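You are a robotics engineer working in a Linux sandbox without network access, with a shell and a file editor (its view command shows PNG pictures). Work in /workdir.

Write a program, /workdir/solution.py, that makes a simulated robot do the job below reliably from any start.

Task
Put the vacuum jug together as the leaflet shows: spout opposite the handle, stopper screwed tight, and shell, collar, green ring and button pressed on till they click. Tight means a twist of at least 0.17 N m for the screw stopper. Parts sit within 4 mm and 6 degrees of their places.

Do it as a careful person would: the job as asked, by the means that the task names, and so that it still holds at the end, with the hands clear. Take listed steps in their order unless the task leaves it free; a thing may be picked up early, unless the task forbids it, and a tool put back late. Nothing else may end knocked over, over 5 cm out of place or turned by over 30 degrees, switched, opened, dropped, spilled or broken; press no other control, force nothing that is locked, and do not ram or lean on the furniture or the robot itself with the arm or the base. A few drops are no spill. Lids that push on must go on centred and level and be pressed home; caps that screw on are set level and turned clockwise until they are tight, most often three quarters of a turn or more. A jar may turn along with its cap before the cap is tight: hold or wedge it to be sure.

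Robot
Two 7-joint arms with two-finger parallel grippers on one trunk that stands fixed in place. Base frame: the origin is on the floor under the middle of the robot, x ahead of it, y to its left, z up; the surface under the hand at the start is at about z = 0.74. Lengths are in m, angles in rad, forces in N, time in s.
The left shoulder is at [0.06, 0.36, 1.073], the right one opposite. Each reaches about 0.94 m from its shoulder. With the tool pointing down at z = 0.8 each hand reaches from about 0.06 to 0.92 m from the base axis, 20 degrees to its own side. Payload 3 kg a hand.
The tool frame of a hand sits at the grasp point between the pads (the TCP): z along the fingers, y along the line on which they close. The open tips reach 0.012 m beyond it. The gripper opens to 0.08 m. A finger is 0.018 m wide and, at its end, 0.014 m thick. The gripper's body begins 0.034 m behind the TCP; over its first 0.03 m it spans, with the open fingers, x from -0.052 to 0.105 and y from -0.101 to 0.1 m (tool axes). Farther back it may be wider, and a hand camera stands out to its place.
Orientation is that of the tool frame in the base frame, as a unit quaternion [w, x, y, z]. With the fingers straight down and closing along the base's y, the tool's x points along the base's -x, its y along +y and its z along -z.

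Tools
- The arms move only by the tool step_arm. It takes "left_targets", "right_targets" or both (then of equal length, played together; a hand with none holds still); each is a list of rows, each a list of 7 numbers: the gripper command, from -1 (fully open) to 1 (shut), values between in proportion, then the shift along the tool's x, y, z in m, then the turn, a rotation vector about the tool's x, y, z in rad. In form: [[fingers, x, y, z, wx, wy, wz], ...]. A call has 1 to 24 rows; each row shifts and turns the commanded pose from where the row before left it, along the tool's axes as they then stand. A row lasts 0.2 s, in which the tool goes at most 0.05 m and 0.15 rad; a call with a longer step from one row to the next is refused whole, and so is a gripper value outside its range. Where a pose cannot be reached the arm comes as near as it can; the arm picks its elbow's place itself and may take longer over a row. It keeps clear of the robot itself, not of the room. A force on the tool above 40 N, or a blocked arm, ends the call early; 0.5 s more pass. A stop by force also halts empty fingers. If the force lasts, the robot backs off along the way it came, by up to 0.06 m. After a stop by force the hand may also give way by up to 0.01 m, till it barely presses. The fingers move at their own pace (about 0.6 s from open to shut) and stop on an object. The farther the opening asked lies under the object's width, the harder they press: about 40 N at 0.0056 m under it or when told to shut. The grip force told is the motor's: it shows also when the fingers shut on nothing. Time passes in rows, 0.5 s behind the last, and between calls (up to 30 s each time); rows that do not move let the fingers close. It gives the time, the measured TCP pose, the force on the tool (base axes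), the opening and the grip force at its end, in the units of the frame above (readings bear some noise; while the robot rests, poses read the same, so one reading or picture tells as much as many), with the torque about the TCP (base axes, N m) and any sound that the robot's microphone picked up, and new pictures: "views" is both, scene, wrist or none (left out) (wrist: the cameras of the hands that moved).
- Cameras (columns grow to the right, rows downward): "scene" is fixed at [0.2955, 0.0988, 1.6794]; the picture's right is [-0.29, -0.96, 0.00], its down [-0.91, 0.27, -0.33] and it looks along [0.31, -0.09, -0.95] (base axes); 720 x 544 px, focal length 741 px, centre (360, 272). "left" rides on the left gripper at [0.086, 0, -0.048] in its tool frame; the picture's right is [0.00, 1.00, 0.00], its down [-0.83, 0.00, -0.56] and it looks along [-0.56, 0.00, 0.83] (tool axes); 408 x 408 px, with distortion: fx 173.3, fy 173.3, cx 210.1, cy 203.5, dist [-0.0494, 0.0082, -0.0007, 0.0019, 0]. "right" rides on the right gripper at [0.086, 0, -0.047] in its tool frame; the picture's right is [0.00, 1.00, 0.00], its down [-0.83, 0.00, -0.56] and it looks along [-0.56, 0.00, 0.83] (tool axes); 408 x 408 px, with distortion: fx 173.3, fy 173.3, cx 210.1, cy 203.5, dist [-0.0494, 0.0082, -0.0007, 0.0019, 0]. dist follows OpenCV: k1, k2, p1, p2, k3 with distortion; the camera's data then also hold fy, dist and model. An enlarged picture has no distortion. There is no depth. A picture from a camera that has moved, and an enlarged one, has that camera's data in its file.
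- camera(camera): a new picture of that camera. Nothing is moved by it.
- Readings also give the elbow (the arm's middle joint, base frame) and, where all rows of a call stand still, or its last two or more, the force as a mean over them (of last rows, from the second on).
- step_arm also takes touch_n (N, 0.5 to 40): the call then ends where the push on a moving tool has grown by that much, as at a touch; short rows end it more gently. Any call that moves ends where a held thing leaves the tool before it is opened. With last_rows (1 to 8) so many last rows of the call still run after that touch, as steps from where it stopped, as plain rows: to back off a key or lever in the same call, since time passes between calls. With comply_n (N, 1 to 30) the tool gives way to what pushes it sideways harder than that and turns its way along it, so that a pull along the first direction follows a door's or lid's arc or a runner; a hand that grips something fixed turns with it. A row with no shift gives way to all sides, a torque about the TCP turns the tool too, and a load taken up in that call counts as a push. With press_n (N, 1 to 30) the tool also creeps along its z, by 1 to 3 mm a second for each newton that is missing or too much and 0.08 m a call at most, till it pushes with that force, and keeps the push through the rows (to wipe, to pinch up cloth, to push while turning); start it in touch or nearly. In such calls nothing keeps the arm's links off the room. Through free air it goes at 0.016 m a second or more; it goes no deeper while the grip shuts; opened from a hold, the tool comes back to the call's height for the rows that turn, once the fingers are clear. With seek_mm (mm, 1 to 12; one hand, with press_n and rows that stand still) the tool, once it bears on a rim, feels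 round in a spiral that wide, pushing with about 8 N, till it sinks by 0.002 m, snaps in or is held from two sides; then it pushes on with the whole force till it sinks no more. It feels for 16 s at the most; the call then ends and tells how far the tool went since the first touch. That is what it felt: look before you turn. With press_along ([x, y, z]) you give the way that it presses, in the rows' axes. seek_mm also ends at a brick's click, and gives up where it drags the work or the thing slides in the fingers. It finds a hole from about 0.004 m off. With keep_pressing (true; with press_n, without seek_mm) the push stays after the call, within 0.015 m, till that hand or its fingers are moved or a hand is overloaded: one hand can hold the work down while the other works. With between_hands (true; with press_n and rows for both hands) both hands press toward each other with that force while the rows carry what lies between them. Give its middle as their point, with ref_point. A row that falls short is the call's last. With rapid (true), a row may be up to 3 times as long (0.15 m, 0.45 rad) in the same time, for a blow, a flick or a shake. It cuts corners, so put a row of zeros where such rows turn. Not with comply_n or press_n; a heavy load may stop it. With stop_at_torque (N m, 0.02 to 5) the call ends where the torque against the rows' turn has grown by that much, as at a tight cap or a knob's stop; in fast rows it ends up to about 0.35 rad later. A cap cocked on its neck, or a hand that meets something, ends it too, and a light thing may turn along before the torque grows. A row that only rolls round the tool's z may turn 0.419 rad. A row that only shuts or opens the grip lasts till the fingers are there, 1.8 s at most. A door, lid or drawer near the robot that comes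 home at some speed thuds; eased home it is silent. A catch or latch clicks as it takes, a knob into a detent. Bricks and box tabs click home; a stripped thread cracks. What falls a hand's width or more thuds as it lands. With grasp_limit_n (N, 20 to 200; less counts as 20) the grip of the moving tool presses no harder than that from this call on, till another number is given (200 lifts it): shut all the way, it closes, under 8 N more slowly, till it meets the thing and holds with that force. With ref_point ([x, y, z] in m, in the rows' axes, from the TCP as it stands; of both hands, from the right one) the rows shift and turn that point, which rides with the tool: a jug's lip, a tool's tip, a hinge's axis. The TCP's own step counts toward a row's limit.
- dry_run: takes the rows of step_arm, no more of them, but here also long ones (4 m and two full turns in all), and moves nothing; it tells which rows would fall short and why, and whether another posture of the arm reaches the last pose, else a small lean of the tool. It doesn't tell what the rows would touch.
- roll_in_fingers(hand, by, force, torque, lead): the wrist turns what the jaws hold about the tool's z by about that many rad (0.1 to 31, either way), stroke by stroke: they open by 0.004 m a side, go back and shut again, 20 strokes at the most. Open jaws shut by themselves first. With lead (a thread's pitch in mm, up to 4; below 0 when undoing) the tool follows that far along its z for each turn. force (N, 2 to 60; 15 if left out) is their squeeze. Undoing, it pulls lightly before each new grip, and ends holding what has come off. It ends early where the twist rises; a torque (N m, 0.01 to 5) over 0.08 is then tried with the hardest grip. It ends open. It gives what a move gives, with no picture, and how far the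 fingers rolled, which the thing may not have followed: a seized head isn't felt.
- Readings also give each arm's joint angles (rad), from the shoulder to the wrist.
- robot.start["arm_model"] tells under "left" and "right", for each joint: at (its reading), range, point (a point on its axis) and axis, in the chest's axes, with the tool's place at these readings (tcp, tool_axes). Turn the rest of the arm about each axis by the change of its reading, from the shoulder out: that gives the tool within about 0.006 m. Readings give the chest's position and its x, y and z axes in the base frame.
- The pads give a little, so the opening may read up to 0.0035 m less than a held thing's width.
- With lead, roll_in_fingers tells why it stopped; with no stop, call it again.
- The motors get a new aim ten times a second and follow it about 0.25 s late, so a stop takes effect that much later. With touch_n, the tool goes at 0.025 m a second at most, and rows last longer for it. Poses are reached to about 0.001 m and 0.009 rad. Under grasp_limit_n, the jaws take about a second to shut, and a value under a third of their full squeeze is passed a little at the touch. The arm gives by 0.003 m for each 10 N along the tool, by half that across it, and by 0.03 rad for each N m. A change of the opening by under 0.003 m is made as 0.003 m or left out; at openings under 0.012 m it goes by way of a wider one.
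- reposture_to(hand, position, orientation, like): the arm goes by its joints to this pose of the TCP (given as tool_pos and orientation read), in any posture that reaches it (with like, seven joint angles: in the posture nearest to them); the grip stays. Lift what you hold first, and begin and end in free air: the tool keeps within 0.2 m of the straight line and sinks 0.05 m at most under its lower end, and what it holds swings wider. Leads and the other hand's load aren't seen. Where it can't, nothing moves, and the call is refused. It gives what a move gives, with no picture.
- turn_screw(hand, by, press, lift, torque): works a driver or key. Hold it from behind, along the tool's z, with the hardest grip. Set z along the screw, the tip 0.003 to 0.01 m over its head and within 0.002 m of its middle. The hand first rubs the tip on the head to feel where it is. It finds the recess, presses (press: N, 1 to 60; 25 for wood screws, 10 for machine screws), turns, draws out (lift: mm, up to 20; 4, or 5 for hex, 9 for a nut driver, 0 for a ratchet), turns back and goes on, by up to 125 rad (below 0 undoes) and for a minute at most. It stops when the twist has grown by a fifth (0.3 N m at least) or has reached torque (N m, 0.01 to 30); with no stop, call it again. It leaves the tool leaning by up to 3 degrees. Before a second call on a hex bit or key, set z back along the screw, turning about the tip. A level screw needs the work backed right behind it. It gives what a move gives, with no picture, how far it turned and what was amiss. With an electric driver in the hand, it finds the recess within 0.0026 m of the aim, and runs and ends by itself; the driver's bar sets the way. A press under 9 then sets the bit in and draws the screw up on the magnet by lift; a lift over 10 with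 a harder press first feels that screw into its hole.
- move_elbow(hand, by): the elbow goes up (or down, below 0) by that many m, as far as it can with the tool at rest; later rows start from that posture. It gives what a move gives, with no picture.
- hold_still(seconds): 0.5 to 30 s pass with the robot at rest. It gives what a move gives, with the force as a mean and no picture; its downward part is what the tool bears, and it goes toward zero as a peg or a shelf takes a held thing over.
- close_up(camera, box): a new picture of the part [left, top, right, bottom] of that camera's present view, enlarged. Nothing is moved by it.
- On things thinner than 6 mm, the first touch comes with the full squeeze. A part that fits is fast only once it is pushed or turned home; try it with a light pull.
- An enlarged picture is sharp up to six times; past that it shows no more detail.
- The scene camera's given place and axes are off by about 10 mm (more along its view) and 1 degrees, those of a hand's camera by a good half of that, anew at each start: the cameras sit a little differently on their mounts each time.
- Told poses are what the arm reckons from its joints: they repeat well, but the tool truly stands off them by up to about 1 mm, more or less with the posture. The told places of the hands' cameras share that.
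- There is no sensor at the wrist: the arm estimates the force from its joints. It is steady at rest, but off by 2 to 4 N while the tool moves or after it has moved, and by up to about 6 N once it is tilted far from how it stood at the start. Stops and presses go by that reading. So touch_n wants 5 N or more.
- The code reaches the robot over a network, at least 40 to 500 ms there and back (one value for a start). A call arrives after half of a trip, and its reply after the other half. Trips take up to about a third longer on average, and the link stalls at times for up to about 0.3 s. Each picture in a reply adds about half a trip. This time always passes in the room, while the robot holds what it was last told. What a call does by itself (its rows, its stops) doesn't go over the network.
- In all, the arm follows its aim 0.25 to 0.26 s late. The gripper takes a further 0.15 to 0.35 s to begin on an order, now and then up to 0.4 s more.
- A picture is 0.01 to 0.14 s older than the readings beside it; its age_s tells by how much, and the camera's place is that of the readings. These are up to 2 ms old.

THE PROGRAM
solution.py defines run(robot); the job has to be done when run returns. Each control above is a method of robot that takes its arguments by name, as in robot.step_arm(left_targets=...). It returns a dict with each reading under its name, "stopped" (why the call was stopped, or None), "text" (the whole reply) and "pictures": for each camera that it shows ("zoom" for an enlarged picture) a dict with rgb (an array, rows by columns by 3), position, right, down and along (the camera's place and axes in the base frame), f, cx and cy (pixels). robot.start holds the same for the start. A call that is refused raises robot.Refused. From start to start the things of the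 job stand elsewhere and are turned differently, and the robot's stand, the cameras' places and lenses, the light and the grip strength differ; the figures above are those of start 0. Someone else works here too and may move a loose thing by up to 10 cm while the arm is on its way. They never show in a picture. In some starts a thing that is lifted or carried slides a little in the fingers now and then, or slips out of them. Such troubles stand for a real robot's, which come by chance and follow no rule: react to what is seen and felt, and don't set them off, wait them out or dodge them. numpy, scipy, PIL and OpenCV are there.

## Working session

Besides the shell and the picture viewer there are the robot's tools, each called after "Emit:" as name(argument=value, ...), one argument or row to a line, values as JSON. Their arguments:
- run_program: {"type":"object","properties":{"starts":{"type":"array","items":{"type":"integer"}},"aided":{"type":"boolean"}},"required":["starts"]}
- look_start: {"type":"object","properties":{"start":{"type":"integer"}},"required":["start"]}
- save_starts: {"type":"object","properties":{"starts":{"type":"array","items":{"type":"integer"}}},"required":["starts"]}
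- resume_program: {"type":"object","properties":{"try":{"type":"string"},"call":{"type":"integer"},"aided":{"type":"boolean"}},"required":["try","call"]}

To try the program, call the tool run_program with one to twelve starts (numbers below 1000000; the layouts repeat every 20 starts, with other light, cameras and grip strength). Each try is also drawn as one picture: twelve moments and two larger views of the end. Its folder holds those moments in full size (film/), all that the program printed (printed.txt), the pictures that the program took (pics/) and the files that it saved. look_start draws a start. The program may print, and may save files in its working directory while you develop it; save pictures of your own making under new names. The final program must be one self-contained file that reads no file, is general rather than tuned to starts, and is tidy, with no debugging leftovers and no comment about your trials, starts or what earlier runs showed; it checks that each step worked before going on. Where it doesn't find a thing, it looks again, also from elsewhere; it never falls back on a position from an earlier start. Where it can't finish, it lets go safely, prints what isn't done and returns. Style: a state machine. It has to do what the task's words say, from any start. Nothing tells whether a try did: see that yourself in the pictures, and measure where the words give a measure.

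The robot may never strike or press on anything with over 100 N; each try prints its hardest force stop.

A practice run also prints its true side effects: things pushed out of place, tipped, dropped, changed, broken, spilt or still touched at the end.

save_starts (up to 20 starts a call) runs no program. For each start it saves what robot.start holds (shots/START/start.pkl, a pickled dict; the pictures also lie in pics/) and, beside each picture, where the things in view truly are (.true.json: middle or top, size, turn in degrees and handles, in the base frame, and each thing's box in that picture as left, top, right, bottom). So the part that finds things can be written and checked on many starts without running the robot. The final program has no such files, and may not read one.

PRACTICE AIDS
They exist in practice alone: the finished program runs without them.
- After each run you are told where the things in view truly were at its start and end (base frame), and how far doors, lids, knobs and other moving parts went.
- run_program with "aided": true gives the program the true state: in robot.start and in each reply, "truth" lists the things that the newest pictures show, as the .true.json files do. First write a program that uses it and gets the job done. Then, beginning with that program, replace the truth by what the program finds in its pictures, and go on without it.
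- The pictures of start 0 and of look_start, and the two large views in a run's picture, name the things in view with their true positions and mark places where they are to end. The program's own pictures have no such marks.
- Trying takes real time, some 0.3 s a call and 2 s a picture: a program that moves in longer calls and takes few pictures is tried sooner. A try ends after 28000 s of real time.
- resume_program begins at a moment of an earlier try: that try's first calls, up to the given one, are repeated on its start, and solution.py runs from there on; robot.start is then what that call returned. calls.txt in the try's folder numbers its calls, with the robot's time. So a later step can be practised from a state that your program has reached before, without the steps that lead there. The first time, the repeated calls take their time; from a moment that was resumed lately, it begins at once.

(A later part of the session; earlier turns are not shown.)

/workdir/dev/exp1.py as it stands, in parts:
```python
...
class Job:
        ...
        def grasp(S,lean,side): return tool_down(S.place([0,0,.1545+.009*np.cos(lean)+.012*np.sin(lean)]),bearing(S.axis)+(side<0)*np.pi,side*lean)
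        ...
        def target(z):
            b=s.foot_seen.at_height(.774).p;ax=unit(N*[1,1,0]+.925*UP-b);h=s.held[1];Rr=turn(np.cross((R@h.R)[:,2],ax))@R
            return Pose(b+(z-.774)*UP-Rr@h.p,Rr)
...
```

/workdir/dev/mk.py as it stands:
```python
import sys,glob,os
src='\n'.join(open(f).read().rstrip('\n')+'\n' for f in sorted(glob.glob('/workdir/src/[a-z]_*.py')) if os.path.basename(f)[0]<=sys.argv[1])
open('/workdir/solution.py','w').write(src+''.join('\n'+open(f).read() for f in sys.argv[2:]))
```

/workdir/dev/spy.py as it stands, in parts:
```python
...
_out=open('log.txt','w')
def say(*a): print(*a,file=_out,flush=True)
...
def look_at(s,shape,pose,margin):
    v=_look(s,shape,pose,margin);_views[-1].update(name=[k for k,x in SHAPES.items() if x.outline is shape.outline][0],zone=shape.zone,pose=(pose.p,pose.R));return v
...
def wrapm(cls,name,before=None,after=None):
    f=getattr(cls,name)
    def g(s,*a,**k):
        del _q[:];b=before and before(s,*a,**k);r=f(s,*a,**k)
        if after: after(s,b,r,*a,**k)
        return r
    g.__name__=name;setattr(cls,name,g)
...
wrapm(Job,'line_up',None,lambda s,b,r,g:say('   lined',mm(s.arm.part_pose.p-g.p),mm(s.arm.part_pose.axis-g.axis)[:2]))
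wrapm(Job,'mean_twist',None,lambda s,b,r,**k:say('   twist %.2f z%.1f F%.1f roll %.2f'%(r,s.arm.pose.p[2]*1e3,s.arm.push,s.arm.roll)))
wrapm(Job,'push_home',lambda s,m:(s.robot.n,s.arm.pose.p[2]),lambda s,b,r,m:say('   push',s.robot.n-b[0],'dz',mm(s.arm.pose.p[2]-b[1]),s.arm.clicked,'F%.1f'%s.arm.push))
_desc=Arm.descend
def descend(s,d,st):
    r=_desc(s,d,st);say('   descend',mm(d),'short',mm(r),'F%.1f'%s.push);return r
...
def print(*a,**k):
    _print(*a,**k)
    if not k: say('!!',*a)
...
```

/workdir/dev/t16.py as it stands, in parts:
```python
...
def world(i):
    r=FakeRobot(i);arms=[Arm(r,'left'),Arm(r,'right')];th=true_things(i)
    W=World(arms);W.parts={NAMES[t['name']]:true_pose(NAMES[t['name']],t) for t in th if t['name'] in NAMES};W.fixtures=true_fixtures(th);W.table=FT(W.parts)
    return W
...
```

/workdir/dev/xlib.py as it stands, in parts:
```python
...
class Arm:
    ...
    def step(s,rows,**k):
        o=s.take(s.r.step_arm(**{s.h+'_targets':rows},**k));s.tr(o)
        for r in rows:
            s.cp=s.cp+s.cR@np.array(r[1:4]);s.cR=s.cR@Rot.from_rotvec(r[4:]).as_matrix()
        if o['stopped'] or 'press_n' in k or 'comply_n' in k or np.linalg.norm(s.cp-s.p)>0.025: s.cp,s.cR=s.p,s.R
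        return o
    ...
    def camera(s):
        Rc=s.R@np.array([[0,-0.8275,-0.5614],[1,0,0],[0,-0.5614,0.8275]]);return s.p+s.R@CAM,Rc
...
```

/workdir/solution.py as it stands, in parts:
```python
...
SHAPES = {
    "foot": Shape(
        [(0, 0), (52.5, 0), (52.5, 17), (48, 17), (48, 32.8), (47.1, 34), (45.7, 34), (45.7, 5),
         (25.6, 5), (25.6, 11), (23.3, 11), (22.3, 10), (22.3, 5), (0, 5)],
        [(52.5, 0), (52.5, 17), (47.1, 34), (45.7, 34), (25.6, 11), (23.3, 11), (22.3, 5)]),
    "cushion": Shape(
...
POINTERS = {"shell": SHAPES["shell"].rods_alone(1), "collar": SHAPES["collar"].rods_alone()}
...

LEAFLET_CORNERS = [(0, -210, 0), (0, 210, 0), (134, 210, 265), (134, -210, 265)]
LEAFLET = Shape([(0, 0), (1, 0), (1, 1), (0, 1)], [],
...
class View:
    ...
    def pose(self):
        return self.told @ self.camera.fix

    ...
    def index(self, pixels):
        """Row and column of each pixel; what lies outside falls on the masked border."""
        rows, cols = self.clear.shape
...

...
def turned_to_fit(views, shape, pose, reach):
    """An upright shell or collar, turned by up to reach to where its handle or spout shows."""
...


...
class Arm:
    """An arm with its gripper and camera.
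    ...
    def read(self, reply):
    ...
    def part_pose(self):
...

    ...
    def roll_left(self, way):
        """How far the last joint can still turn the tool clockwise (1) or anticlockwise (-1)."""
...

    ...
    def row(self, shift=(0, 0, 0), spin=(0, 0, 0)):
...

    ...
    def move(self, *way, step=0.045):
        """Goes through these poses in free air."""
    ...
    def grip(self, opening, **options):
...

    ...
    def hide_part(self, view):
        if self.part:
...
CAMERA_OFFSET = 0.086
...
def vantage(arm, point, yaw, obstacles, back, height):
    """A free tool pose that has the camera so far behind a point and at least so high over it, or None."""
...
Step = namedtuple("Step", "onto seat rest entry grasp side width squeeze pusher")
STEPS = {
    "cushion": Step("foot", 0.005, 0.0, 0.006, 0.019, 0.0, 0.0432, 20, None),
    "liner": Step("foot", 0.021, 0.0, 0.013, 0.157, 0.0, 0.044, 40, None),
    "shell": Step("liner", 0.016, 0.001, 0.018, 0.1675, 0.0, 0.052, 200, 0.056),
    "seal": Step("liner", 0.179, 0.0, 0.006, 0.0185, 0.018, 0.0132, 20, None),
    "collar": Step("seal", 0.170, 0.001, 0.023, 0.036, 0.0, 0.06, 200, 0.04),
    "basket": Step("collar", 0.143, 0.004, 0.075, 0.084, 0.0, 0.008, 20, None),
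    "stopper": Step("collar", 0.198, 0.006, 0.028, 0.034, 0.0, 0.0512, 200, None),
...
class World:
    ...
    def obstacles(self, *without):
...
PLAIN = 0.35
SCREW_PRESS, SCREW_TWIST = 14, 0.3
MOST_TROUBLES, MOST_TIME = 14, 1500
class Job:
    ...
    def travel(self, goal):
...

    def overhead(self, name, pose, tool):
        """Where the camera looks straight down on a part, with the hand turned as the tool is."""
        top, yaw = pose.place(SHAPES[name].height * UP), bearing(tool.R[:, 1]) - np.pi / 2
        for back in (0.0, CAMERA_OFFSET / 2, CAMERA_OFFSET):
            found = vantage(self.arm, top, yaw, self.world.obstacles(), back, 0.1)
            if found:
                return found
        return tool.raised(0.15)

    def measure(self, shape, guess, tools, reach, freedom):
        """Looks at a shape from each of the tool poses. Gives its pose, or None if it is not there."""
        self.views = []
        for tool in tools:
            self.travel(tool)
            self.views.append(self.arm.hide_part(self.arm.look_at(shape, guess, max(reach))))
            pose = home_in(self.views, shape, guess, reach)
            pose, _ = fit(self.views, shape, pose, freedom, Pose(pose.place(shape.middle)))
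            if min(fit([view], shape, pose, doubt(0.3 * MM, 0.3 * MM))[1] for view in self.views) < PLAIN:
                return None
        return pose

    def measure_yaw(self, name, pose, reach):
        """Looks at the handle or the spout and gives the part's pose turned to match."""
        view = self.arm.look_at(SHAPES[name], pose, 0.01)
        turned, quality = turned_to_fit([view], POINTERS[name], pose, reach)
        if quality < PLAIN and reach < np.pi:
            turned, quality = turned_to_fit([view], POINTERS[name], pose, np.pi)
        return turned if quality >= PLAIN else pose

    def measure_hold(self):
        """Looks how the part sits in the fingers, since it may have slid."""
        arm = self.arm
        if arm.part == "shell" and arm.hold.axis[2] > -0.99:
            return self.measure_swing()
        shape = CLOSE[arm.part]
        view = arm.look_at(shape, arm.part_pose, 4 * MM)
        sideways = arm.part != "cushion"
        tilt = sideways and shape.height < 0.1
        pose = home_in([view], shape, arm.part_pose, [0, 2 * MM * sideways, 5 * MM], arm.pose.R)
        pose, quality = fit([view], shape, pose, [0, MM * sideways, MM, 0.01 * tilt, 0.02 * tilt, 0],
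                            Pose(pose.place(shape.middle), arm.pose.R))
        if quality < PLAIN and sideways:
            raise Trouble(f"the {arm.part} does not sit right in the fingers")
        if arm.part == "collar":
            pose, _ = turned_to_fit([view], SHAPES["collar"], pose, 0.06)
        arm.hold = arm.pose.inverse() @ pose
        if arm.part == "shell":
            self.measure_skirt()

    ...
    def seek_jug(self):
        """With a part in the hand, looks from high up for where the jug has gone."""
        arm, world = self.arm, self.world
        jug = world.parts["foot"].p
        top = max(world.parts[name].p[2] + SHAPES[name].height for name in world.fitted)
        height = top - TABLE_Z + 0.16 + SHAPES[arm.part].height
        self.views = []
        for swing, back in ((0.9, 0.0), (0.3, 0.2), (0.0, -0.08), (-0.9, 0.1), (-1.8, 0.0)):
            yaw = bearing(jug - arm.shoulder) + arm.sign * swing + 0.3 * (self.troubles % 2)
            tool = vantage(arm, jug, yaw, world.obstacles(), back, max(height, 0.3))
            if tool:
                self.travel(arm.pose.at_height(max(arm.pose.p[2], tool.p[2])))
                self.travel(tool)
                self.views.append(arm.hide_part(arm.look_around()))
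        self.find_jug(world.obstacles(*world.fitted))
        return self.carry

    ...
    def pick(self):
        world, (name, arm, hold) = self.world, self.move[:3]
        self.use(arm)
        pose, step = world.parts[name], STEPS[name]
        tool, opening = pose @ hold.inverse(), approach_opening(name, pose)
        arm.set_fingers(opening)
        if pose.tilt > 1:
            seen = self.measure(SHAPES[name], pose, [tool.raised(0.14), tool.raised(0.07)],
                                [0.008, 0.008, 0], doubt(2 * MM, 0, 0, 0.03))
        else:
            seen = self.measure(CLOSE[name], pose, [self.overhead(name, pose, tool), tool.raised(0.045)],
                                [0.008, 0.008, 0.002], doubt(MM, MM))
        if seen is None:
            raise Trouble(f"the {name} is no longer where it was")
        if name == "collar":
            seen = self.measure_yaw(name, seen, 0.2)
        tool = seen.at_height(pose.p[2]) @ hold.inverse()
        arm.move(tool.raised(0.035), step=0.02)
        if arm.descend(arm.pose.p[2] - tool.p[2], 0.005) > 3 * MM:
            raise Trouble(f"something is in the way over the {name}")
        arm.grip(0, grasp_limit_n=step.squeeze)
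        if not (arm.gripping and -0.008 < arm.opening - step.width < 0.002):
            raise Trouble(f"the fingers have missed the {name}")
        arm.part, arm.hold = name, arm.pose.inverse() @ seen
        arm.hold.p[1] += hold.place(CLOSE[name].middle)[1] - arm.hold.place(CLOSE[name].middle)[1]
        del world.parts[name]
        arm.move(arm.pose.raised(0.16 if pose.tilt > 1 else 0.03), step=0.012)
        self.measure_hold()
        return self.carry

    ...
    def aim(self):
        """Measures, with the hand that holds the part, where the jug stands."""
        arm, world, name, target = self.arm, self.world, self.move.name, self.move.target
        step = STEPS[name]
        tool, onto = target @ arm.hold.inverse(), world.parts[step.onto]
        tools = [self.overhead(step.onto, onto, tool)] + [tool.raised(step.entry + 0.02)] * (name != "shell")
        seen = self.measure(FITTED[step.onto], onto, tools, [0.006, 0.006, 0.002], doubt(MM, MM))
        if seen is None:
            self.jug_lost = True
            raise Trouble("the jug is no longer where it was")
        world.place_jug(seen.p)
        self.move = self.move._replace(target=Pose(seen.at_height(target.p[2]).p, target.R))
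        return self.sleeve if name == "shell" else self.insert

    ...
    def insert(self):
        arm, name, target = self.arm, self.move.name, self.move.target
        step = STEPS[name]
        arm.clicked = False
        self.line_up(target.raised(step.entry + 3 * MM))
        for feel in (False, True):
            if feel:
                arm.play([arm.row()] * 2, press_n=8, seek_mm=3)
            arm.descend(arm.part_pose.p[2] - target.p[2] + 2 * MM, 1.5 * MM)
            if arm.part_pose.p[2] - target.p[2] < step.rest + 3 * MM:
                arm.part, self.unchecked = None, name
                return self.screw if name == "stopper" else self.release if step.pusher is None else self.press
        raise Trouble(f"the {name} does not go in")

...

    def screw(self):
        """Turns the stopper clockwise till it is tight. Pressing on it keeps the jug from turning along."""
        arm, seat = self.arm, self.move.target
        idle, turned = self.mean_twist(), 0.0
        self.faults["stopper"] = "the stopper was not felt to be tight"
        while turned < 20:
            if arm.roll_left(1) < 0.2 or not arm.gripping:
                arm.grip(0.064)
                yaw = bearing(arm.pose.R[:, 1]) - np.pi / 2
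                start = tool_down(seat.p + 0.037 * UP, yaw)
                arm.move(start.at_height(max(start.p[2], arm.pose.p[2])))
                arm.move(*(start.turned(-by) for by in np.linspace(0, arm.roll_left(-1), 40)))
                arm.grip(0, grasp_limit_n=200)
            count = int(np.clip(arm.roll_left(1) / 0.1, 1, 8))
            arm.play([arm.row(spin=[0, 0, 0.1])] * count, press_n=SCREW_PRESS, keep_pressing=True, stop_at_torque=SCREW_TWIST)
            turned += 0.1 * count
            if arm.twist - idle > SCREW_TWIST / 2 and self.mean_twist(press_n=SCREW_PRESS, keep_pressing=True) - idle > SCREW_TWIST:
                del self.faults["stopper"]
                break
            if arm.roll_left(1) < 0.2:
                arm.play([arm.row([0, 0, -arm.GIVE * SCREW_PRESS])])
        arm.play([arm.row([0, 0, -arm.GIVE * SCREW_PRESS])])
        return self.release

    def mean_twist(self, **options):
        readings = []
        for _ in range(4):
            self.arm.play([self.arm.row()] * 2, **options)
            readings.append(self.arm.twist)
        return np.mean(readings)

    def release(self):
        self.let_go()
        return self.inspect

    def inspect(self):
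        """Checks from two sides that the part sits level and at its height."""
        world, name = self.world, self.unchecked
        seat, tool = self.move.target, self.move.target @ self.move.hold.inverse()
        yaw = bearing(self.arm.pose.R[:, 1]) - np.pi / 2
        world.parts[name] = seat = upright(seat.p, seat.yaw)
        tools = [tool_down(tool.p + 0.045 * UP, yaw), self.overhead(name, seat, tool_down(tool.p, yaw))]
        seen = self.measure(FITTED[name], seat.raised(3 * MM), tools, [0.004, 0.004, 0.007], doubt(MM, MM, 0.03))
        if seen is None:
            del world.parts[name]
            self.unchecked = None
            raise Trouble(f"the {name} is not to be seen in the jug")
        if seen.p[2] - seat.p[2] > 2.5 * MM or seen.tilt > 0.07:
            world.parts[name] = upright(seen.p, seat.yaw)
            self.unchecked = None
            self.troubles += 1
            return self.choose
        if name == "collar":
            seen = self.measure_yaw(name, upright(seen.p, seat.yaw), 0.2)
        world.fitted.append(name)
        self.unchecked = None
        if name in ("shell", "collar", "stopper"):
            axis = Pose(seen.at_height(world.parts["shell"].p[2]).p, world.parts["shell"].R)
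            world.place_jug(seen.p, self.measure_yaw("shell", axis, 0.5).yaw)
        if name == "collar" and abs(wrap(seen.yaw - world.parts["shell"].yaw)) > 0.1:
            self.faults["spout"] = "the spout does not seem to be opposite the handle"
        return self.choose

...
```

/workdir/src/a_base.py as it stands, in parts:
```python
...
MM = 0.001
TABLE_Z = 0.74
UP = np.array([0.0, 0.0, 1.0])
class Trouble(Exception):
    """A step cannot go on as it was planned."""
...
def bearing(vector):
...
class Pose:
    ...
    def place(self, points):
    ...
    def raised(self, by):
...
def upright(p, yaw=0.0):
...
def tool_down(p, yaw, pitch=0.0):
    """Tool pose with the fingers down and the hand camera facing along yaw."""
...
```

```bash
cd /workdir && cat > dev/ed.py <<'E'
B,C,D,Ee,F,G,H=['/workdir/src/%s.py'%n for n in 'b_shapes c_view d_arm e_room f_find g_plan h_job'.split()]
A='/workdir/src/a_base.py';S='/workdir/dev/spy.py'
def sub(f,a,b,n=1):
    s=open(f).read();assert a in s,(f,a);assert n==0 or s.count(a)==1,('many',a);open(f,'w').write(s.replace(a,b))
def between(f,a,b,new):
    s=open(f).read();i=s.index(a);j=s.index(b,i+1);open(f,'w').write(s[:i]+new+s[j:])
E
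python3 - <<'E'
import sys;sys.path.insert(0,'dev')
from ed import *
sub(G,'"basket": Step("collar", 0.143, 0.004, 0.075, 0.084,','"basket": Step("collar", 0.143, 0.0035, 0.075, 0.086,')
sub(H,'arm.descend(arm.part_pose.p[2] - target.p[2] + 2 * MM, 1.5 * MM)','arm.descend(arm.pose.p[2] - (target.p[2] + step.grasp + step.rest - 2 * MM), 1.5 * MM)')
between(H,'    def screw(self)','    def release(self)','''    def screw(self):
        """Turns the stopper clockwise till it is tight. Pressing on it keeps the jug from turning along."""
        arm, seat = self.arm, self.move.target
        press = {"press_n": SCREW_PRESS, "keep_pressing": True}
        twists = []
        self.faults["stopper"] = "the stopper was not felt to be tight"
        while len(twists) < 50 and "stopper" in self.faults:
            self.grip_anew(seat.raised(0.037))
            arm.play([arm.row()] * 5, **press)
            for _ in range(int(arm.roll_left(1) / 0.36)):
                arm.play([arm.row(spin=[0, 0, 0.12])] * 3, **press)
                twists.append(arm.twist)
                if arm.pose.p[2] < seat.p[2] + 0.0315 or not arm.gripping:
                    break
                running = np.clip(np.median(twists), -0.05, 0.12)
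                if len(twists) > 1 and min(twists[-2:]) - running > SCREW_TWIST:
                    del self.faults["stopper"]
                    break
            arm.play([arm.row([0, 0, -arm.GIVE * SCREW_PRESS])])
        return self.release

    def grip_anew(self, grasp):
        """Opens the fingers, winds the wrist back and takes the stopper again."""
        arm = self.arm
        arm.grip(0.066)
        start = tool_down(grasp.p, bearing(arm.pose.R[:, 1]) - np.pi / 2)
        arm.move(*(start.turned(-by) for by in np.linspace(0, max(arm.roll_left(-1), 0), 20)))
        arm.grip(0, grasp_limit_n=200)
        if abs(arm.opening - STEPS["stopper"].width) > 2.5 * MM:
            raise Trouble("the fingers have missed the stopper")

''')
sub(H,'''            self.grip_anew(seat.raised(0.037))
''','''            if twists or arm.roll_left(1) < 1 or not arm.gripping:
                self.grip_anew(seat.raised(0.037))
''')
sub(H,'SCREW_PRESS, SCREW_TWIST = 14, 0.3','SCREW_PRESS, SCREW_TWIST = 14, 0.27')
between(H,'    def measure_yaw(self','    def measure_hold(self','''    def measure_yaw(self, name, pose):
        """Looks at the handle or the spout, if need be from right over it. Gives the pose turned to match."""
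        shape, tool = POINTERS[name], self.arm.pose
        for reach in (0.3, 0.3, 1.2, np.pi):
            view = self.arm.hide_part(self.arm.look_at(shape, pose, 0.01 + 0.02 * reach))
            turned, quality = turned_to_fit([view], shape, pose, reach)
            if quality >= PLAIN:
                return turned
            self.travel(self.overhead(pose.place(shape.rods[0][1]), tool))
        raise Trouble(f"it is not to be seen how the {name} is turned")

''')
between(H,'    def overhead(self','    def measure(self','''    def overhead(self, point, tool):
        """Where the camera looks straight down on a point, with the hand turned as the tool is."""
        yaw = bearing(tool.R[:, 1]) - np.pi / 2
        for back in (0.0, CAMERA_OFFSET / 2, CAMERA_OFFSET):
            found = vantage(self.arm, point, yaw, self.world.obstacles(), back, 0.1)
            if found:
                return found
        return tool.raised(0.15)

''')
sub(H,'self.overhead(name, pose, tool)','self.overhead(top(name, pose), tool)')
sub(H,'self.overhead(step.onto, onto, tool)','self.overhead(top(step.onto, onto), tool)')
sub(H,'self.overhead(name, seat, tool_down(tool.p, yaw))','self.overhead(top(name, seat), tool_down(tool.p, yaw))')
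sub(H,'self.measure_yaw(name, seen, 0.2)','self.measure_yaw(name, seen)')
sub(H,'self.measure_yaw(name, upright(seen.p, seat.yaw), 0.2)','self.measure_yaw(name, upright(seen.p, seat.yaw))')
sub(H,'self.measure_yaw("shell", axis, 0.5)','self.measure_yaw("shell", axis)')
sub(H,'''        top = max(world.parts[name].p[2] + SHAPES[name].height for name in world.fitted)
        height = top - TABLE_Z''','''        height = max(top(name, world.parts[name])[2] for name in world.fitted) - TABLE_Z''')
sub(B,'LEAFLET_CORNERS = [','''

def top(name, pose):
    return pose.place(SHAPES[name].height * UP)


LEAFLET_CORNERS = [''')
sub(S,"wrapm(Job,'mean_twist',None,lambda s,b,r,**k:say('   twist %.2f z%.1f F%.1f roll %.2f'%(r,s.arm.pose.p[2]*1e3,s.arm.push,s.arm.roll)))\n",'''_play=Arm.play
def play(s,rows,**o):
    _play(s,rows,**o)
    if o.get('keep_pressing'): _out.write(' %.2f/%.1f/%.0f'%(s.twist,s.pose.p[2]*1e3-740,s.push))
Arm.play=play
wrapm(Job,'grip_anew',None,lambda s,b,r,g:say('   regrip w%.1f'%(s.arm.opening*1e3)))
''')
E
python3 dev/mk.py h dev/spy.py; python3 -c "import ast;ast.parse(open('solution.py').read())"
```

```text
(no output)
```

Emit:
run_program(
  starts=[42,44,45,46],
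)

```text
start 42: the program ran to its end; ended at 984 s after 521 calls; force stops 0; side effects: none; picture: runs/028_start42/film.png
truly, at the start (base frame, m): jug foot middle [0.514, 0.07, 0.757], turned -94.0 degrees; liner cushion middle [0.59, 0.192, 0.748], turned -89.0 degrees; mirrored flask liner middle [0.639, 0.284, 0.822], turned 173.0 degrees; neck seal middle [0.649, 0.009, 0.747], turned 31.0 degrees; tea leaf basket middle [0.63, -0.142, 0.781], turned -138.0 degrees; steel jug shell middle [0.335, 0.266, 0.781], turned -28.0 degrees; spout collar middle [0.516, -0.076, 0.763], turned 125.0 degrees; screw stopper middle [0.378, 0.038, 0.762], turned -166.0 degrees; marker ring middle [0.426, -0.2, 0.745], turned 109.0 degrees; pouring button middle [0.603, -0.064, 0.751], turned -112.0 degrees; oval serving board middle [0.618, -0.46, 0.832], turned -90.0 degrees; jug leaflet middle [0.826, -0.054, 0.873], turned -96.0 degrees; oval serving board middle [0.676, -0.46, 0.832], turned -90.0 degrees; oval serving board middle [0.734, -0.46, 0.832], turned -90.0 degrees; board holder middle [0.704, -0.46, 0.777], turned -90.0 degrees; oval serving board middle [0.792, -0.46, 0.832], turned -90.0 degrees
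truly, at the end (base frame, m): jug foot middle [0.516, 0.069, 0.757], turned -100.0 degrees; steel jug shell middle [0.534, 0.052, 0.841], turned 139.0 degrees; spout collar middle [0.509, 0.075, 0.935], turned 137.0 degrees; screw stopper middle [0.516, 0.068, 0.961], turned 55.0 degrees; marker ring middle [0.516, 0.068, 0.981], turned 137.0 degrees; pouring button middle [0.516, 0.068, 0.985], turned -52.0 degrees; oval serving board middle [0.618, -0.46, 0.832], turned -90.0 degrees
inspect: it is not to be seen how the shell is turned
Not sure: the stopper was not felt to be tight.
calls 521 t 983

start 44: the program ran to its end; ended at 857 s after 455 calls; force stops 0; side effects: none; picture: runs/028_start44/film.png
truly, at the start (base frame, m): jug foot middle [0.581, -0.014, 0.757], turned 45.0 degrees; liner cushion middle [0.51, -0.142, 0.748], turned 13.0 degrees; mirrored flask liner middle [0.658, 0.277, 0.822], turned -121.0 degrees; neck seal middle [0.443, 0.005, 0.747], turned 134.0 degrees; tea leaf basket middle [0.382, -0.075, 0.781], turned -144.0 degrees; steel jug shell middle [0.434, 0.242, 0.781], turned 161.0 degrees; spout collar middle [0.451, 0.11, 0.763], turned 100.0 degrees; screw stopper middle [0.386, -0.154, 0.762], turned -144.0 degrees; marker ring middle [0.501, -0.233, 0.745], turned 21.0 degrees; pouring button middle [0.301, -0.121, 0.751], turned -99.0 degrees; oval serving board middle [0.618, -0.46, 0.832], turned -90.0 degrees; oval serving board middle [0.676, -0.46, 0.832], turned -90.0 degrees; oval serving board middle [0.734, -0.46, 0.832], turned -90.0 degrees; oval serving board middle [0.792, -0.46, 0.832], turned -90.0 degrees; board holder middle [0.704, -0.46, 0.777], turned -90.0 degrees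; jug leaflet middle [0.866, 0.031, 0.873], turned -81.0 degrees
truly, at the end (base frame, m): jug foot middle [0.582, -0.013, 0.757], turned 22.0 degrees; tea leaf basket middle [0.582, -0.012, 0.924], turned -162.0 degrees; steel jug shell middle [0.6, 0.004, 0.84], turned -137.0 degrees; spout collar middle [0.575, -0.02, 0.934], turned -137.0 degrees; screw stopper middle [0.582, -0.013, 0.96], turned -166.0 degrees; marker ring middle [0.582, -0.013, 0.98], turned 81.0 degrees; pouring button middle [0.582, -0.013, 0.984], turned -100.0 degrees; oval serving board middle [0.618, -0.46, 0.832], turned -90.0 degrees
pick: the fingers have missed the stopper
The jug is put together.
calls 455 t 857

start 45: the program ran to its end; ended at 851 s after 464 calls; force stops 0; side effects: none; picture: runs/028_start45/film.png
truly, at the start (base frame, m): jug foot middle [0.491, 0.087, 0.757], turned 1.0 degrees; liner cushion middle [0.622, 0.073, 0.748], turned 16.0 degrees; mirrored flask liner middle [0.518, 0.235, 0.822], turned 73.0 degrees; neck seal middle [0.365, 0.09, 0.747], turned -3.0 degrees; tea leaf basket middle [0.39, -0.106, 0.781], turned -142.0 degrees; steel jug shell middle [0.352, 0.226, 0.781], turned 108.0 degrees; spout collar middle [0.547, -0.042, 0.763], turned -179.0 degrees; screw stopper middle [0.449, -0.221, 0.762], turned 120.0 degrees; marker ring middle [0.301, -0.122, 0.745], turned -171.0 degrees; pouring button middle [0.381, 0.026, 0.751], turned 70.0 degrees; oval serving board middle [0.568, -0.46, 0.832], turned -90.0 degrees; oval serving board middle [0.626, -0.46, 0.832], turned -90.0 degrees; oval serving board middle [0.684, -0.46, 0.832], turned -90.0 degrees; oval serving board middle [0.742, -0.46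, 0.832], turned -90.0 degrees; board holder middle [0.654, -0.46, 0.777], turned -90.0 degrees; jug leaflet middle [0.82, 0.029, 0.873], turned -75.0 degrees
truly, at the end (base frame, m): jug foot middle [0.491, 0.09, 0.757], turned -57.0 degrees; steel jug shell middle [0.514, 0.098, 0.84], turned -159.0 degrees; spout collar middle [0.482, 0.086, 0.934], turned -159.0 degrees; screw stopper middle [0.491, 0.09, 0.96], turned 81.0 degrees; marker ring middle [0.491, 0.09, 0.98], turned -171.0 degrees; pouring button middle [0.491, 0.09, 0.984], turned 10.0 degrees; oval serving board middle [0.568, -0.46, 0.832], turned -90.0 degrees; oval serving board middle [0.626, -0.46, 0.832], turned -90.0 degrees
inspect: it is not to be seen how the shell is turned
The jug is put together.
calls 464 t 851

start 46: the program ran to its end; ended at 728 s after 435 calls; force stops 0; side effects: none; picture: runs/028_start46/film.png
truly, at the start (base frame, m): jug foot middle [0.61, 0.05, 0.757], turned -64.0 degrees; liner cushion middle [0.751, -0.043, 0.748], turned -40.0 degrees; mirrored flask liner middle [0.652, 0.24, 0.822], turned 75.0 degrees; neck seal middle [0.429, 0.039, 0.747], turned -102.0 degrees; tea leaf basket middle [0.598, -0.243, 0.781], turned -118.0 degrees; steel jug shell middle [0.486, 0.23, 0.781], turned 161.0 degrees; spout collar middle [0.422, -0.082, 0.763], turned -68.0 degrees; screw stopper middle [0.516, -0.223, 0.762], turned -95.0 degrees; marker ring middle [0.716, -0.127, 0.745], turned 154.0 degrees; pouring button middle [0.626, -0.182, 0.751], turned -119.0 degrees; oval serving board middle [0.718, -0.46, 0.832], turned -90.0 degrees; oval serving board middle [0.776, -0.46, 0.832], turned -90.0 degrees; oval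 serving board middle [0.834, -0.46, 0.832], turned -90.0 degrees; board holder middle [0.804, -0.46, 0.777], turned -90.0 degrees; oval serving board middle [0.892, -0.46, 0.832], turned -90.0 degrees; jug leaflet middle [0.909, -0.036, 0.873], turned -91.0 degrees
truly, at the end (base frame, m): jug foot middle [0.613, 0.051, 0.757], turned -97.0 degrees; steel jug shell middle [0.625, 0.073, 0.84], turned -120.0 degrees; spout collar middle [0.608, 0.043, 0.934], turned -120.0 degrees; screw stopper middle [0.613, 0.051, 0.96], turned -109.0 degrees; marker ring middle [0.613, 0.051, 0.98], turned -170.0 degrees; pouring button middle [0.613, 0.051, 0.984], turned -79.0 degrees
inspect: it is not to be seen how the shell is turned
The jug is put together.
calls 435 t 728
```

```bash
cd /workdir && f(){ awk "/$2/{p=1} p" runs/$1/log.txt | head -$3 | cut -c1-330; echo ======; }; f 028_start42 "^screw" 100; for s in 44 45 46; do f 028_start$s "^screw" 12; done; grep -n "missed the stopper" -B6 runs/028_start44/log.txt
```

```text
screw c317 t616
      # 318 ['heard: pop'] z240.2 F14.2 w50.6
 -0.01/240.2/14 0.00/239.9/14 -0.05/239.5/11 -0.10/239.5/13 -0.01/239.3/12 -0.08/239.1/14 -0.10/238.9/14 -0.02/238.7/12 -0.02/238.5/14   regrip w51.1
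 -0.09/231.1/14 -0.03/230.9/13 -0.06/230.7/12 0.00/230.3/13 -0.06/230.1/13 0.04/230.1/14 0.08/230.0/14 0.00/229.9/15 0.17/229.9/16 -0.03/229.9/16 -0.03/229.9/12 0.01/229.8/15 0.09/229.9/12 -0.02/229.8/14 -0.05/229.8/14   regrip w50.8
 -0.15/229.8/13 -0.21/229.6/12 0.08/229.4/13   regrip w51.1
 -0.07/231.0/15 -0.07/230.8/14 -0.08/230.7/14 -0.05/230.3/15 -0.06/230.1/14 0.04/230.0/12 -0.04/229.7/14 0.04/229.7/14 0.04/229.5/15   regrip w51.3
 -0.06/230.3/13 -0.01/230.4/11 -0.05/230.2/15 0.06/230.0/12 0.17/229.5/15   regrip w50.8
 0.01/230.4/14 -0.02/230.3/13 -0.03/230.0/17 -0.04/229.9/10 -0.09/229.5/14   regrip w50.4
 -0.15/230.1/14 0.13/229.9/12 0.12/229.8/15 -0.03/229.7/15 0.04/229.7/14 0.05/229.7/12 0.04/229.7/12 0.11/229.5/16   regrip w50.8
 -0.04/229.6/13 0.00/229.4/14   regrip w51.3
 -0.01/230.7/15 -0.07/230.5/14 -0.06/230.3/15 0.06/230.3/14 0.04/230.0/14 0.08/230.1/13 0.08/230.1/13 0.03/230.0/14 0.09/230.0/15 0.03/230.0/16 0.08/230.1/14 0.08/230.0/14 0.05/230.0/14 0.13/230.0/16 0.14/230.1/13release c424 t817
inspect c426 t821
   measure stopper [ 0.2 -1.2 -1.5] z199.5 tilt 0.009 q 0.83 0.83 0.78 0.81 0.93 v113
!! inspect: it is not to be seen how the shell is turned
recover c438 t836
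survey c441 t841
locate c459 t878
    foot[516  68] cush[516  68] line[516  68] shel[516  68] seal[516  68] coll[516  68] bask[516  68] stop[516  68] ring[ 425 -200] butt[382 -88]
choose c459 t878
pick c459 t878 ring right fits gap 27 lean 0.00
   measure ring [0.5 1.3 0.5] z0.5 tilt 0.000 q 0.97 0.97 0.78 0.97 0.82 v127
   descend 36.0 short -0.2 F0.4
   hold [-0.   0.5 -0.4] [-0.7 -2.8 -0. ] w45.5 q 0.81 v128
carry c468 t899
aim c468 t899 ring right fits gap 30 lean 0.01
   measure stopper [-0.7  1.4  1.8] z199.8 tilt 0.000 q 0.86 0.86 0.85 0.86 0.85 v130
insert c472 t907
   hold [-0. -0.  0.] [ 2.2  2.4 -0. ] w45.3 q 0.81 v131
   hold [ 0. -0. -0.] [ 0.1  0.4 -0. ] w45.3 q 0.81 v132
   hold [0. 0. 0.] [-0.2  0.   0. ] w45.3 q 0.81 v133
   lined [-0.2  0.1  0. ] [ 2.7 -4.8]
      # 479 touch z250.6 F0.8 w45.3
      # 480 touch z250.6 F-0.4 w45.3
   descend 10.7 short 3.4 F-0.4
press c480 t919
      # 489 ['heard: snap'] z248.0 F18.2 w44.9
   push 10 dz -2.3 True F8.2
release c490 t929
inspect c492 t933
   measure ring [ 0.2  0.1 -1.3] z235.7 tilt 0.001 q 0.87 0.87 0.88 0.87 0.90 v135
choose c496 t937
pick c496 t937 button right fits gap 30 lean 0.00
   measure button [0.1 1.9 0.3] z0.3 tilt 0.000 q 0.94 0.94 0.64 0.95 0.81 v137
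   descend 35.0 short -0.3 F0.8
   hold [ 0.   0.6 -0.3] [ -4.3 -17.8  -0. ] w26.7 q 0.52 v138
carry c505 t953
aim c505 t953 button right fits gap 30 lean 0.02
   measure stopper [0.2 0.2 1.6] z199.6 tilt 0.000 q 0.41 0.42 0.52 0.57 0.52 v140
insert c509 t961
   hold [ 0.  -0.   0.1] [ 1.3 11.6  0. ] w26.7 q 0.58 v141
   lined [-0.1 -0.2  0. ] [ 2.4 17.2]
      # 513 ['heard: snap', "stopped in row 3 (right hand): the force on the tool changed by as much as was asked; the commanded pose now lies on the row's line, as far along as the tool got"] z259.1 F-0.1 w26.7
   descend 12.3 short 2.2 F-0.1
press c513 t968
   push 1 dz 0.0 True F-0.1
release c514 t969
inspect c516 t973
   measure button [-0.6 -0.5 -0.7] z235.3 tilt 0.031 q 0.82 0.82 0.61 0.53 0.93 v143
choose c520 t977
finish c520 t977
!! Not sure: the stopper was not felt to be tight.
======
screw c328 t638
 -0.08/237.6/14 -0.10/237.2/11 -0.05/237.1/14 -0.01/236.9/13 -0.13/236.8/11 -0.07/236.6/11   regrip w51.1
 -0.04/232.2/15 0.08/232.1/13 -0.08/231.9/14 -0.11/231.7/14 -0.08/231.6/14 -0.17/231.5/14 -0.08/231.3/13 0.07/231.1/12 0.04/230.9/13 -0.18/230.7/13 -0.13/230.4/13 -0.17/230.2/13 -0.04/230.0/14 0.00/229.8/12 -0.17/229.6/13   regrip w50.4
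 -0.18/232.5/15 -0.16/232.3/14 -0.07/232.1/12 0.01/231.8/14 -0.17/231.6/15 -0.02/231.5/12 0.14/231.3/10 -0.15/231.1/13 -0.13/230.9/12 -0.13/230.7/13 -0.08/230.5/16 -0.16/230.4/13 0.00/230.2/13 -0.03/230.0/12 -0.12/229.8/16   regrip w50.9
 -0.12/231.8/14 0.09/231.6/12 0.24/231.5/15 0.47/231.5/14release c384 t743
inspect c386 t747
   measure stopper [ 0.7  0.5 -2.9] z198.1 tilt 0.000 q 0.82 0.82 0.84 0.82 0.96 v118
   yaw shell -131.5 d-16.2 q 0.21 0.49 v120
choose c393 t754
pick c393 t754 ring right fits gap 27 lean 0.00
   measure ring [0.5 1.4 0.1] z0.1 tilt 0.000 q 0.95 0.95 0.80 0.95 0.88 v122
   descend 34.6 short 0.4 F0.7
======
screw c302 t567
 -0.12/238.4/14 -0.13/238.2/14 -0.02/238.0/13 -0.09/237.7/12 -0.13/237.5/12 -0.25/237.4/12   regrip w51.2
 -0.12/232.1/13 -0.14/231.9/15 -0.17/231.7/14 -0.06/231.5/15 -0.10/231.3/16 -0.17/231.1/16 -0.17/230.9/13 -0.01/230.7/12 -0.22/230.5/13 -0.34/230.2/16 -0.14/230.0/12 -0.12/230.0/12 -0.18/229.8/14 -0.16/229.6/14 -0.04/229.5/16   regrip w50.6
 -0.14/233.0/14 -0.14/232.8/15 -0.17/232.4/14 -0.28/232.2/14 -0.24/232.1/13 -0.11/231.9/11 -0.23/231.7/12 -0.24/231.4/15 -0.14/231.3/12 -0.24/230.8/14 -0.32/230.7/11 -0.16/230.5/14 -0.04/230.3/12 -0.15/230.0/14 -0.10/230.0/13   regrip w51.2
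 -0.06/231.6/15 -0.04/231.4/15 0.16/231.5/16 0.22/231.2/13 0.27/230.7/13 0.31/230.0/13release c360 t673
inspect c362 t677
   measure stopper [-1.1  1.4 -3. ] z198.0 tilt 0.012 q 0.84 0.84 0.63 0.72 0.83 v114
!! inspect: it is not to be seen how the shell is turned
recover c374 t691
survey c377 t696
locate c394 t729
    foot[491  89] cush[491  89] line[491  89] shel[491  89] seal[491  89] coll[491  89] bask[491  89] stop[491  89] ring[ 301 -123] butt[381  25]
======
screw c272 t475
 0.12/237.6/14 0.16/237.3/14 -0.07/237.1/10 0.20/237.0/14 0.12/236.8/14 -0.04/236.8/13   regrip w50.8
 0.05/234.9/14 0.09/234.7/14 0.08/234.5/12 0.21/234.4/15 0.26/234.1/15 0.08/233.9/14 0.05/233.8/13 0.18/233.6/14 0.13/233.6/13 0.10/233.5/13 0.05/233.3/14 0.10/233.1/13 0.03/232.8/16 0.01/232.6/15 0.04/232.4/14   regrip w51.0
 0.04/231.9/14 0.16/231.7/14 0.11/231.4/14 0.09/231.2/14 0.01/231.0/13 0.09/231.0/14 0.09/230.9/14 0.07/230.6/16 0.08/230.6/14 0.06/230.5/14 -0.11/230.3/12 0.07/230.1/14 0.16/229.9/14 0.13/229.7/13 0.15/229.3/15   regrip w51.0
 0.12/232.4/15 0.15/232.2/13 0.36/232.0/14 0.60/230.9/14 0.71/230.5/14release c329 t571
inspect c331 t575
   measure stopper [ 0.7  0.7 -2.6] z198.4 tilt 0.001 q 0.78 0.78 0.83 0.78 0.90 v100
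!! inspect: it is not to be seen how the shell is turned
recover c343 t587
survey c346 t592
locate c363 t622
    foot[612  50] cush[612  50] line[612  50] shel[612  50] seal[612  50] coll[612  50] bask[612  50] stop[612  50] ring[ 714 -128] butt[ 624 -183]
======
146-inspect c279 t540
147-   measure basket [-0.4 -0.2 -2.9] z143.1 tilt 0.002 q 0.68 0.68 0.81 0.68 0.97 v100
148-choose c283 t544
149-pick c283 t544 stopper right fits gap 28 lean 0.00
150-   measure stopper [ 0.7  1.5 -0.1] z-0.1 tilt 0.000 q 0.95 0.95 0.56 0.95 0.75 v102
151-   descend 35.4 short -0.2 F0.7
152:!! pick: the fingers have missed the stopper
```

View /workdir/runs/028_start44/film.png

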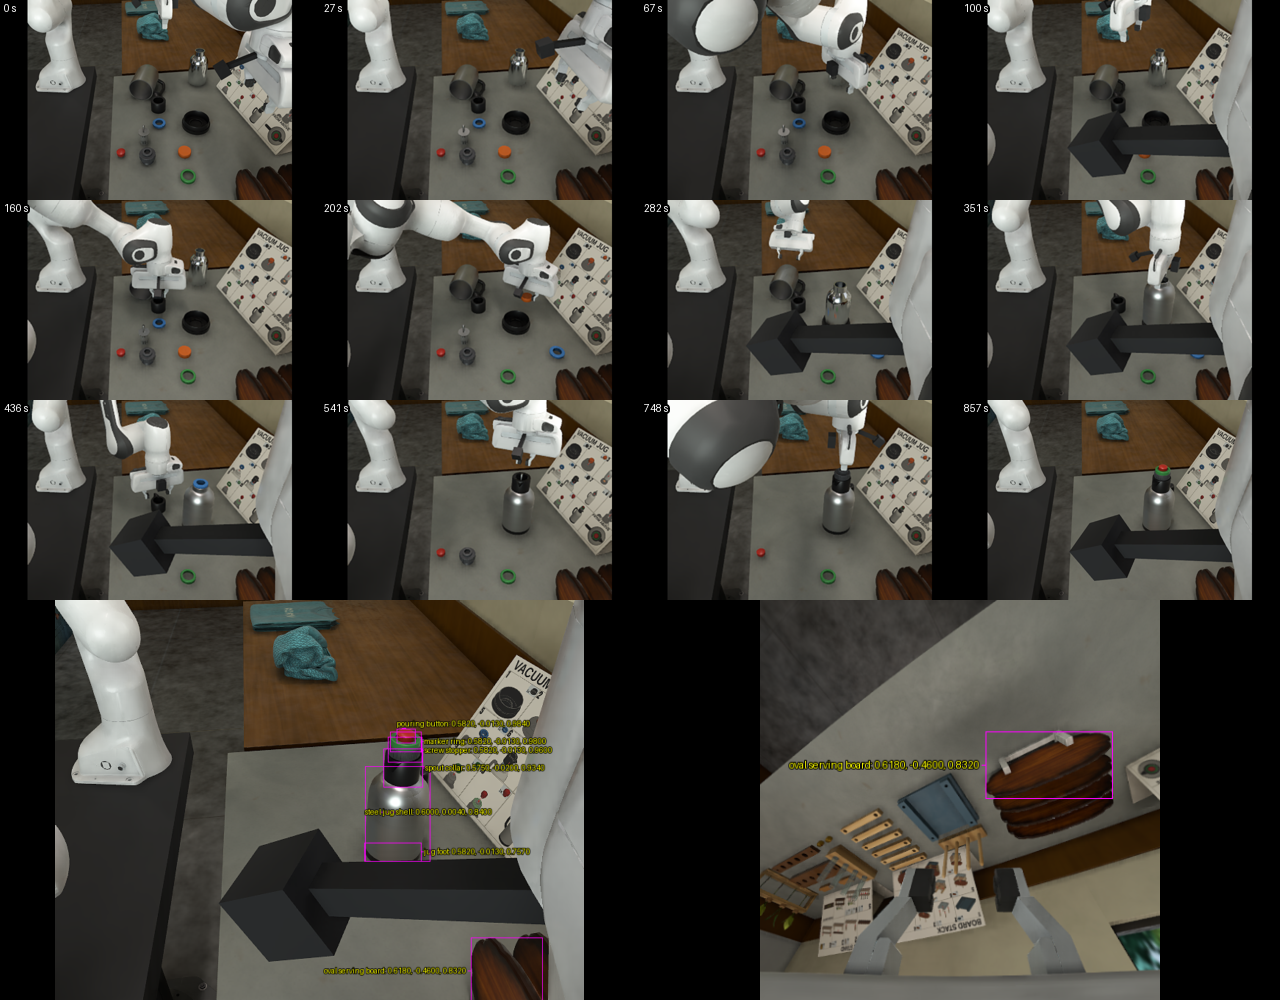

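```bash
cd /workdir && f(){ awk "/$2/{p=1} p" runs/$1/log.txt | head -$3 | cut -c1-230; echo ======; }; f 028_start42 "^aim.*shell" 122 | grep -v "hold \[.0\.  *-*0\. "; grep -n "pop" runs/*/log.txt runs/*/printed.txt | cut -c1-200
```

```text
aim c161 t336 shell left fits gap 30 lean 0.01
   measure liner [-0.6  0.6 -0.4] z20.6 tilt 0.000 q 0.80 0.80 v58
sleeve c163 t342
   descend 130.0 short -0.4 F-3.4
insert c171 t355
   lined [-0.2  0.1  0.5] [0.6 0. ]
      # 178 touch z201.7 F-2.9 w51.5
      # 179 touch z201.5 F-2.4 w51.5
   descend 22.6 short 19.5 F-2.4
      # 180 ['the left tool went since the first touch: [0.0018, 0.0012, -0.0004]'] z184.7 F6.5 w51.1
   descend 2.7 short 2.3 F9.7
press c181 t386
      # 186 ['heard: snap'] z182.9 F20.4 w51.1
   push 6 dz -1.3 True F13.8
release c187 t392
inspect c189 t396
   measure shell [ 1.6  1.  -2.8] z16.2 tilt 0.004 q 0.85 0.85 0.80 0.78 0.95 v68
   yaw shell -110.3 d9.7 q 0.88 v69
choose c194 t400
pick c194 t400 seal left fits gap 30 lean 0.00
   measure seal [ 0.4 -0.4 -0.3] z-0.3 tilt 0.000 q 0.89 0.89 0.86 0.89 0.92 v71
   descend 34.7 short -0.3 F-1.3
   hold [-0.  -0.7 -1.3] [-7.7 18.4  0. ] w12.2 q 0.78 v72
carry c204 t420
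aim c204 t420 seal left fits gap 30 lean 0.02
   measure liner [-0.3 -0.6  0.1] z21.1 tilt 0.000 q 0.91 0.91 0.66 0.91 0.69 v74
insert c208 t427
   lined [ 0.2 -0.3 -0.3] [ 0.4 -2. ]
   descend 9.6 short 1.5 F3.8
release c218 t440
inspect c220 t444
   measure seal [ 0.1  0.2 -2.6] z179.4 tilt 0.003 q 0.90 0.90 0.81 0.89 0.94 v80
choose c224 t448
pick c224 t448 collar right fits gap 20 lean 0.00
   measure collar [ 1.2  3.  -0.7] z-0.7 tilt 0.000 q 0.86 0.86 0.73 0.86 0.71 v82
   yaw collar 126.3 d0.3 q 0.54 v83
   descend 35.3 short 0.4 F-1.1
   hold [-0.   0.5 -0.9] [ -3.1  -2.2 -16.7] w58.4 q 0.72 0.40 v84
carry c235 t471
aim c235 t471 collar right fits gap 30 lean 0.01
   measure seal [-0.3  3.   0.7] z179.7 tilt 0.000 q 0.89 0.89 0.72 0.88 0.75 v86
insert c239 t480
   lined [ 0.2 -0.   0.1] [6.2 0.6]
      # 245 touch z207.4 F-0.3 w58.4
   descend 27.4 short 2.4 F-0.3
press c245 t491
      # 255 ['heard: snap'] z206.0 F22.4 w58.4
   push 11 dz -1.3 True F8.9
release c256 t503
inspect c258 t507
   measure collar [ 0.6  0.3 -3.1] z169.9 tilt 0.001 q 0.75 0.75 0.62 0.74 0.56 v90
   yaw collar -113.1 d-2.8 q 0.35 0.84 v92
   yaw shell -110.3 d-0.0 q 0.00 0.98 v94
choose c268 t518
pick c268 t518 basket right fits gap 30 lean 0.00
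   measure basket [0.8 1.2 0.2] z0.2 tilt 0.000 q 0.96 0.96 0.74 0.96 0.79 v96
   descend 35.1 short -0.1 F1.2
   hold [-0.   0.1 -0.7] [ 7.4 -0.1 -0. ] w6.9 q 0.64 v97
carry c278 t538
aim c278 t538 basket right fits gap 30 lean 0.01
   measure collar [-0.4  0.1 -0.5] z169.5 tilt 0.000 q 0.66 0.66 0.66 0.66 0.75 v99
insert c282 t546
   hold [-0.   0.2 -0.2] [ -1.6 -11.2   0. ] w6.9 q 0.83 v100
   lined [-0.3  0.1 -0.1] [ 6.  -1.5]
   descend 75.4 short -0.2 F-1.7
release c291 t566
inspect c293 t570
   measure basket [-0.6 -0.2 -2.6] z143.4 tilt 0.001 q 0.60 0.61 0.78 0.64 0.95 v104
choose c297 t574
pick c297 t574 stopper left fits gap 23 lean 0.00
   measure stopper [1.2 1.4 0.6] z0.6 tilt 0.000 q 0.95 0.95 0.72 0.95 0.71 v106
   descend 35.2 short -0.1 F-2.4
   hold [-0.  -0.8  0.1] [-0.9  0.9  0. ] w51.1 q 0.70 v107
carry c307 t597
aim c307 t597 stopper left fits gap 30 lean 0.00
   measure collar [ 0.8 -2.8 -0.6] z169.4 tilt 0.000 q 0.68 0.69 0.59 0.68 0.73 v109
insert c311 t604
   lined [0.  0.1 0. ] [0.  2.9]
      # 316 touch z240.4 F-1.1 w50.6
      # 317 touch z240.4 F-1.0 w50.6
   descend 28.4 short 4.4 F-1.0
screw c317 t616
      # 318 ['heard: pop'] z240.2 F14.2 w50.6
 -0.01/240.2/14 0.00/239.9/14 -0.05/239.5/11 -0.10/239.5/13 -0.01/239.3/12 -0.08/239.1/14 -0.10/238.9/14 -0.02/238.7/12 -0.02/238.5/14   regrip w51.1
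 -0.09/231.1/14 -0.03/230.9/13 -0.06/230.7/12 0.00/230.3/13 -0.06/230.1/13 0.04/230.1/14 0.08/230.0/14 0.00/229.9/15 0.17/229.9/16 -0.03/229.9/16 -0.03/229.9/12 0.01/229.8/15 0.09/229.9/12 -0.02/229.8/14 -0.05/229.8/14   regrip w5
 -0.15/229.8/13 -0.21/229.6/12 0.08/229.4/13   regrip w51.1
 -0.07/231.0/15 -0.07/230.8/14 -0.08/230.7/14 -0.05/230.3/15 -0.06/230.1/14 0.04/230.0/12 -0.04/229.7/14 0.04/229.7/14 0.04/229.5/15   regrip w51.3
 -0.06/230.3/13 -0.01/230.4/11 -0.05/230.2/15 0.06/230.0/12 0.17/229.5/15   regrip w50.8
 0.01/230.4/14 -0.02/230.3/13 -0.03/230.0/17 -0.04/229.9/10 -0.09/229.5/14   regrip w50.4
 -0.15/230.1/14 0.13/229.9/12 0.12/229.8/15 -0.03/229.7/15 0.04/229.7/14 0.05/229.7/12 0.04/229.7/12 0.11/229.5/16   regrip w50.8
 -0.04/229.6/13 0.00/229.4/14   regrip w51.3
 -0.01/230.7/15 -0.07/230.5/14 -0.06/230.3/15 0.06/230.3/14 0.04/230.0/14 0.08/230.1/13 0.08/230.1/13 0.03/230.0/14 0.09/230.0/15 0.03/230.0/16 0.08/230.1/14 0.08/230.0/14 0.05/230.0/14 0.13/230.0/16 0.14/230.1/13release c424 t817
inspect c426 t821
   measure stopper [ 0.2 -1.2 -1.5] z199.5 tilt 0.009 q 0.83 0.83 0.78 0.81 0.93 v113
!! inspect: it is not to be seen how the shell is turned
recover c438 t836
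survey c441 t841
locate c459 t878
    foot[516  68] cush[516  68] line[516  68] shel[516  68] seal[516  68] coll[516  68] bask[516  68] stop[516  68] ring[ 425 -200] butt[382 -88]
choose c459 t878
pick c459 t878 ring right fits gap 27 lean 0.00
   measure ring [0.5 1.3 0.5] z0.5 tilt 0.000 q 0.97 0.97 0.78 0.97 0.82 v127
   descend 36.0 short -0.2 F0.4
   hold [-0.   0.5 -0.4] [-0.7 -2.8 -0. ] w45.5 q 0.81 v128
carry c468 t899
aim c468 t899 ring right fits gap 30 lean 0.01
   measure stopper [-0.7  1.4  1.8] z199.8 tilt 0.000 q 0.86 0.86 0.85 0.86 0.85 v130
insert c472 t907
======
runs/027_start41/log.txt:231:      # 451 ['heard: pop', 'stopped in row 5 (left hand): the torque grew by the amount asked'] z237.5 F2.3 w39.7
runs/028_start42/log.txt:173:      # 318 ['heard: pop'] z240.2 F14.2 w50.6
runs/018_start1/printed.txt:153:     # 339 step_arm ['the left forearm leant on something, up to 26 N', 'heard: pop', 'stopped in row 11 (left hand): the arm was blocked (forearm on something outside)
runs/023_start5/printed.txt:30:     # 401 step_arm ['heard: pop'] ["right joints allow a turn about the tool's z of", 'heard']
```

```bash
cd /workdir && cat > dev/r5.py <<'E'

import pickle
np.set_printoptions(suppress=True, precision=2, linewidth=200)
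def run(robot):
    def tr(o): return ' '.join('%s %s t%.1f'%(t['name'].split()[-1],(np.array(t['centre'])*1e3).round(1),t['tilt']) for t in (o['truth'].values() if isinstance(o['truth'],dict) else o['truth']) if t['name'].split()[-1] in('stopper','collar','shell','foot'))
    def show(tag,o): print(tag,np.array(o['left_tool_pos'])*1e3,o['left_force'],o['left_moment'],o.get('heard'),o['stopped'])
    show('start',robot.start)
    o=robot.camera(camera='left');print(tr(o));print(o['truth'] if 0 else '')
    robot.close_up(camera='left',box=[120,180,300,360])
    for i in range(6):
        o=robot.step_arm(left_targets=[[1,0,0,0.001,0,0,0]]);show('p',o)
    o=robot.camera(camera='left');print(tr(o))
    robot.close_up(camera='left',box=[120,180,300,360])
E
python3 dev/mk.py a dev/r5.py
```

```text
(no output)
```

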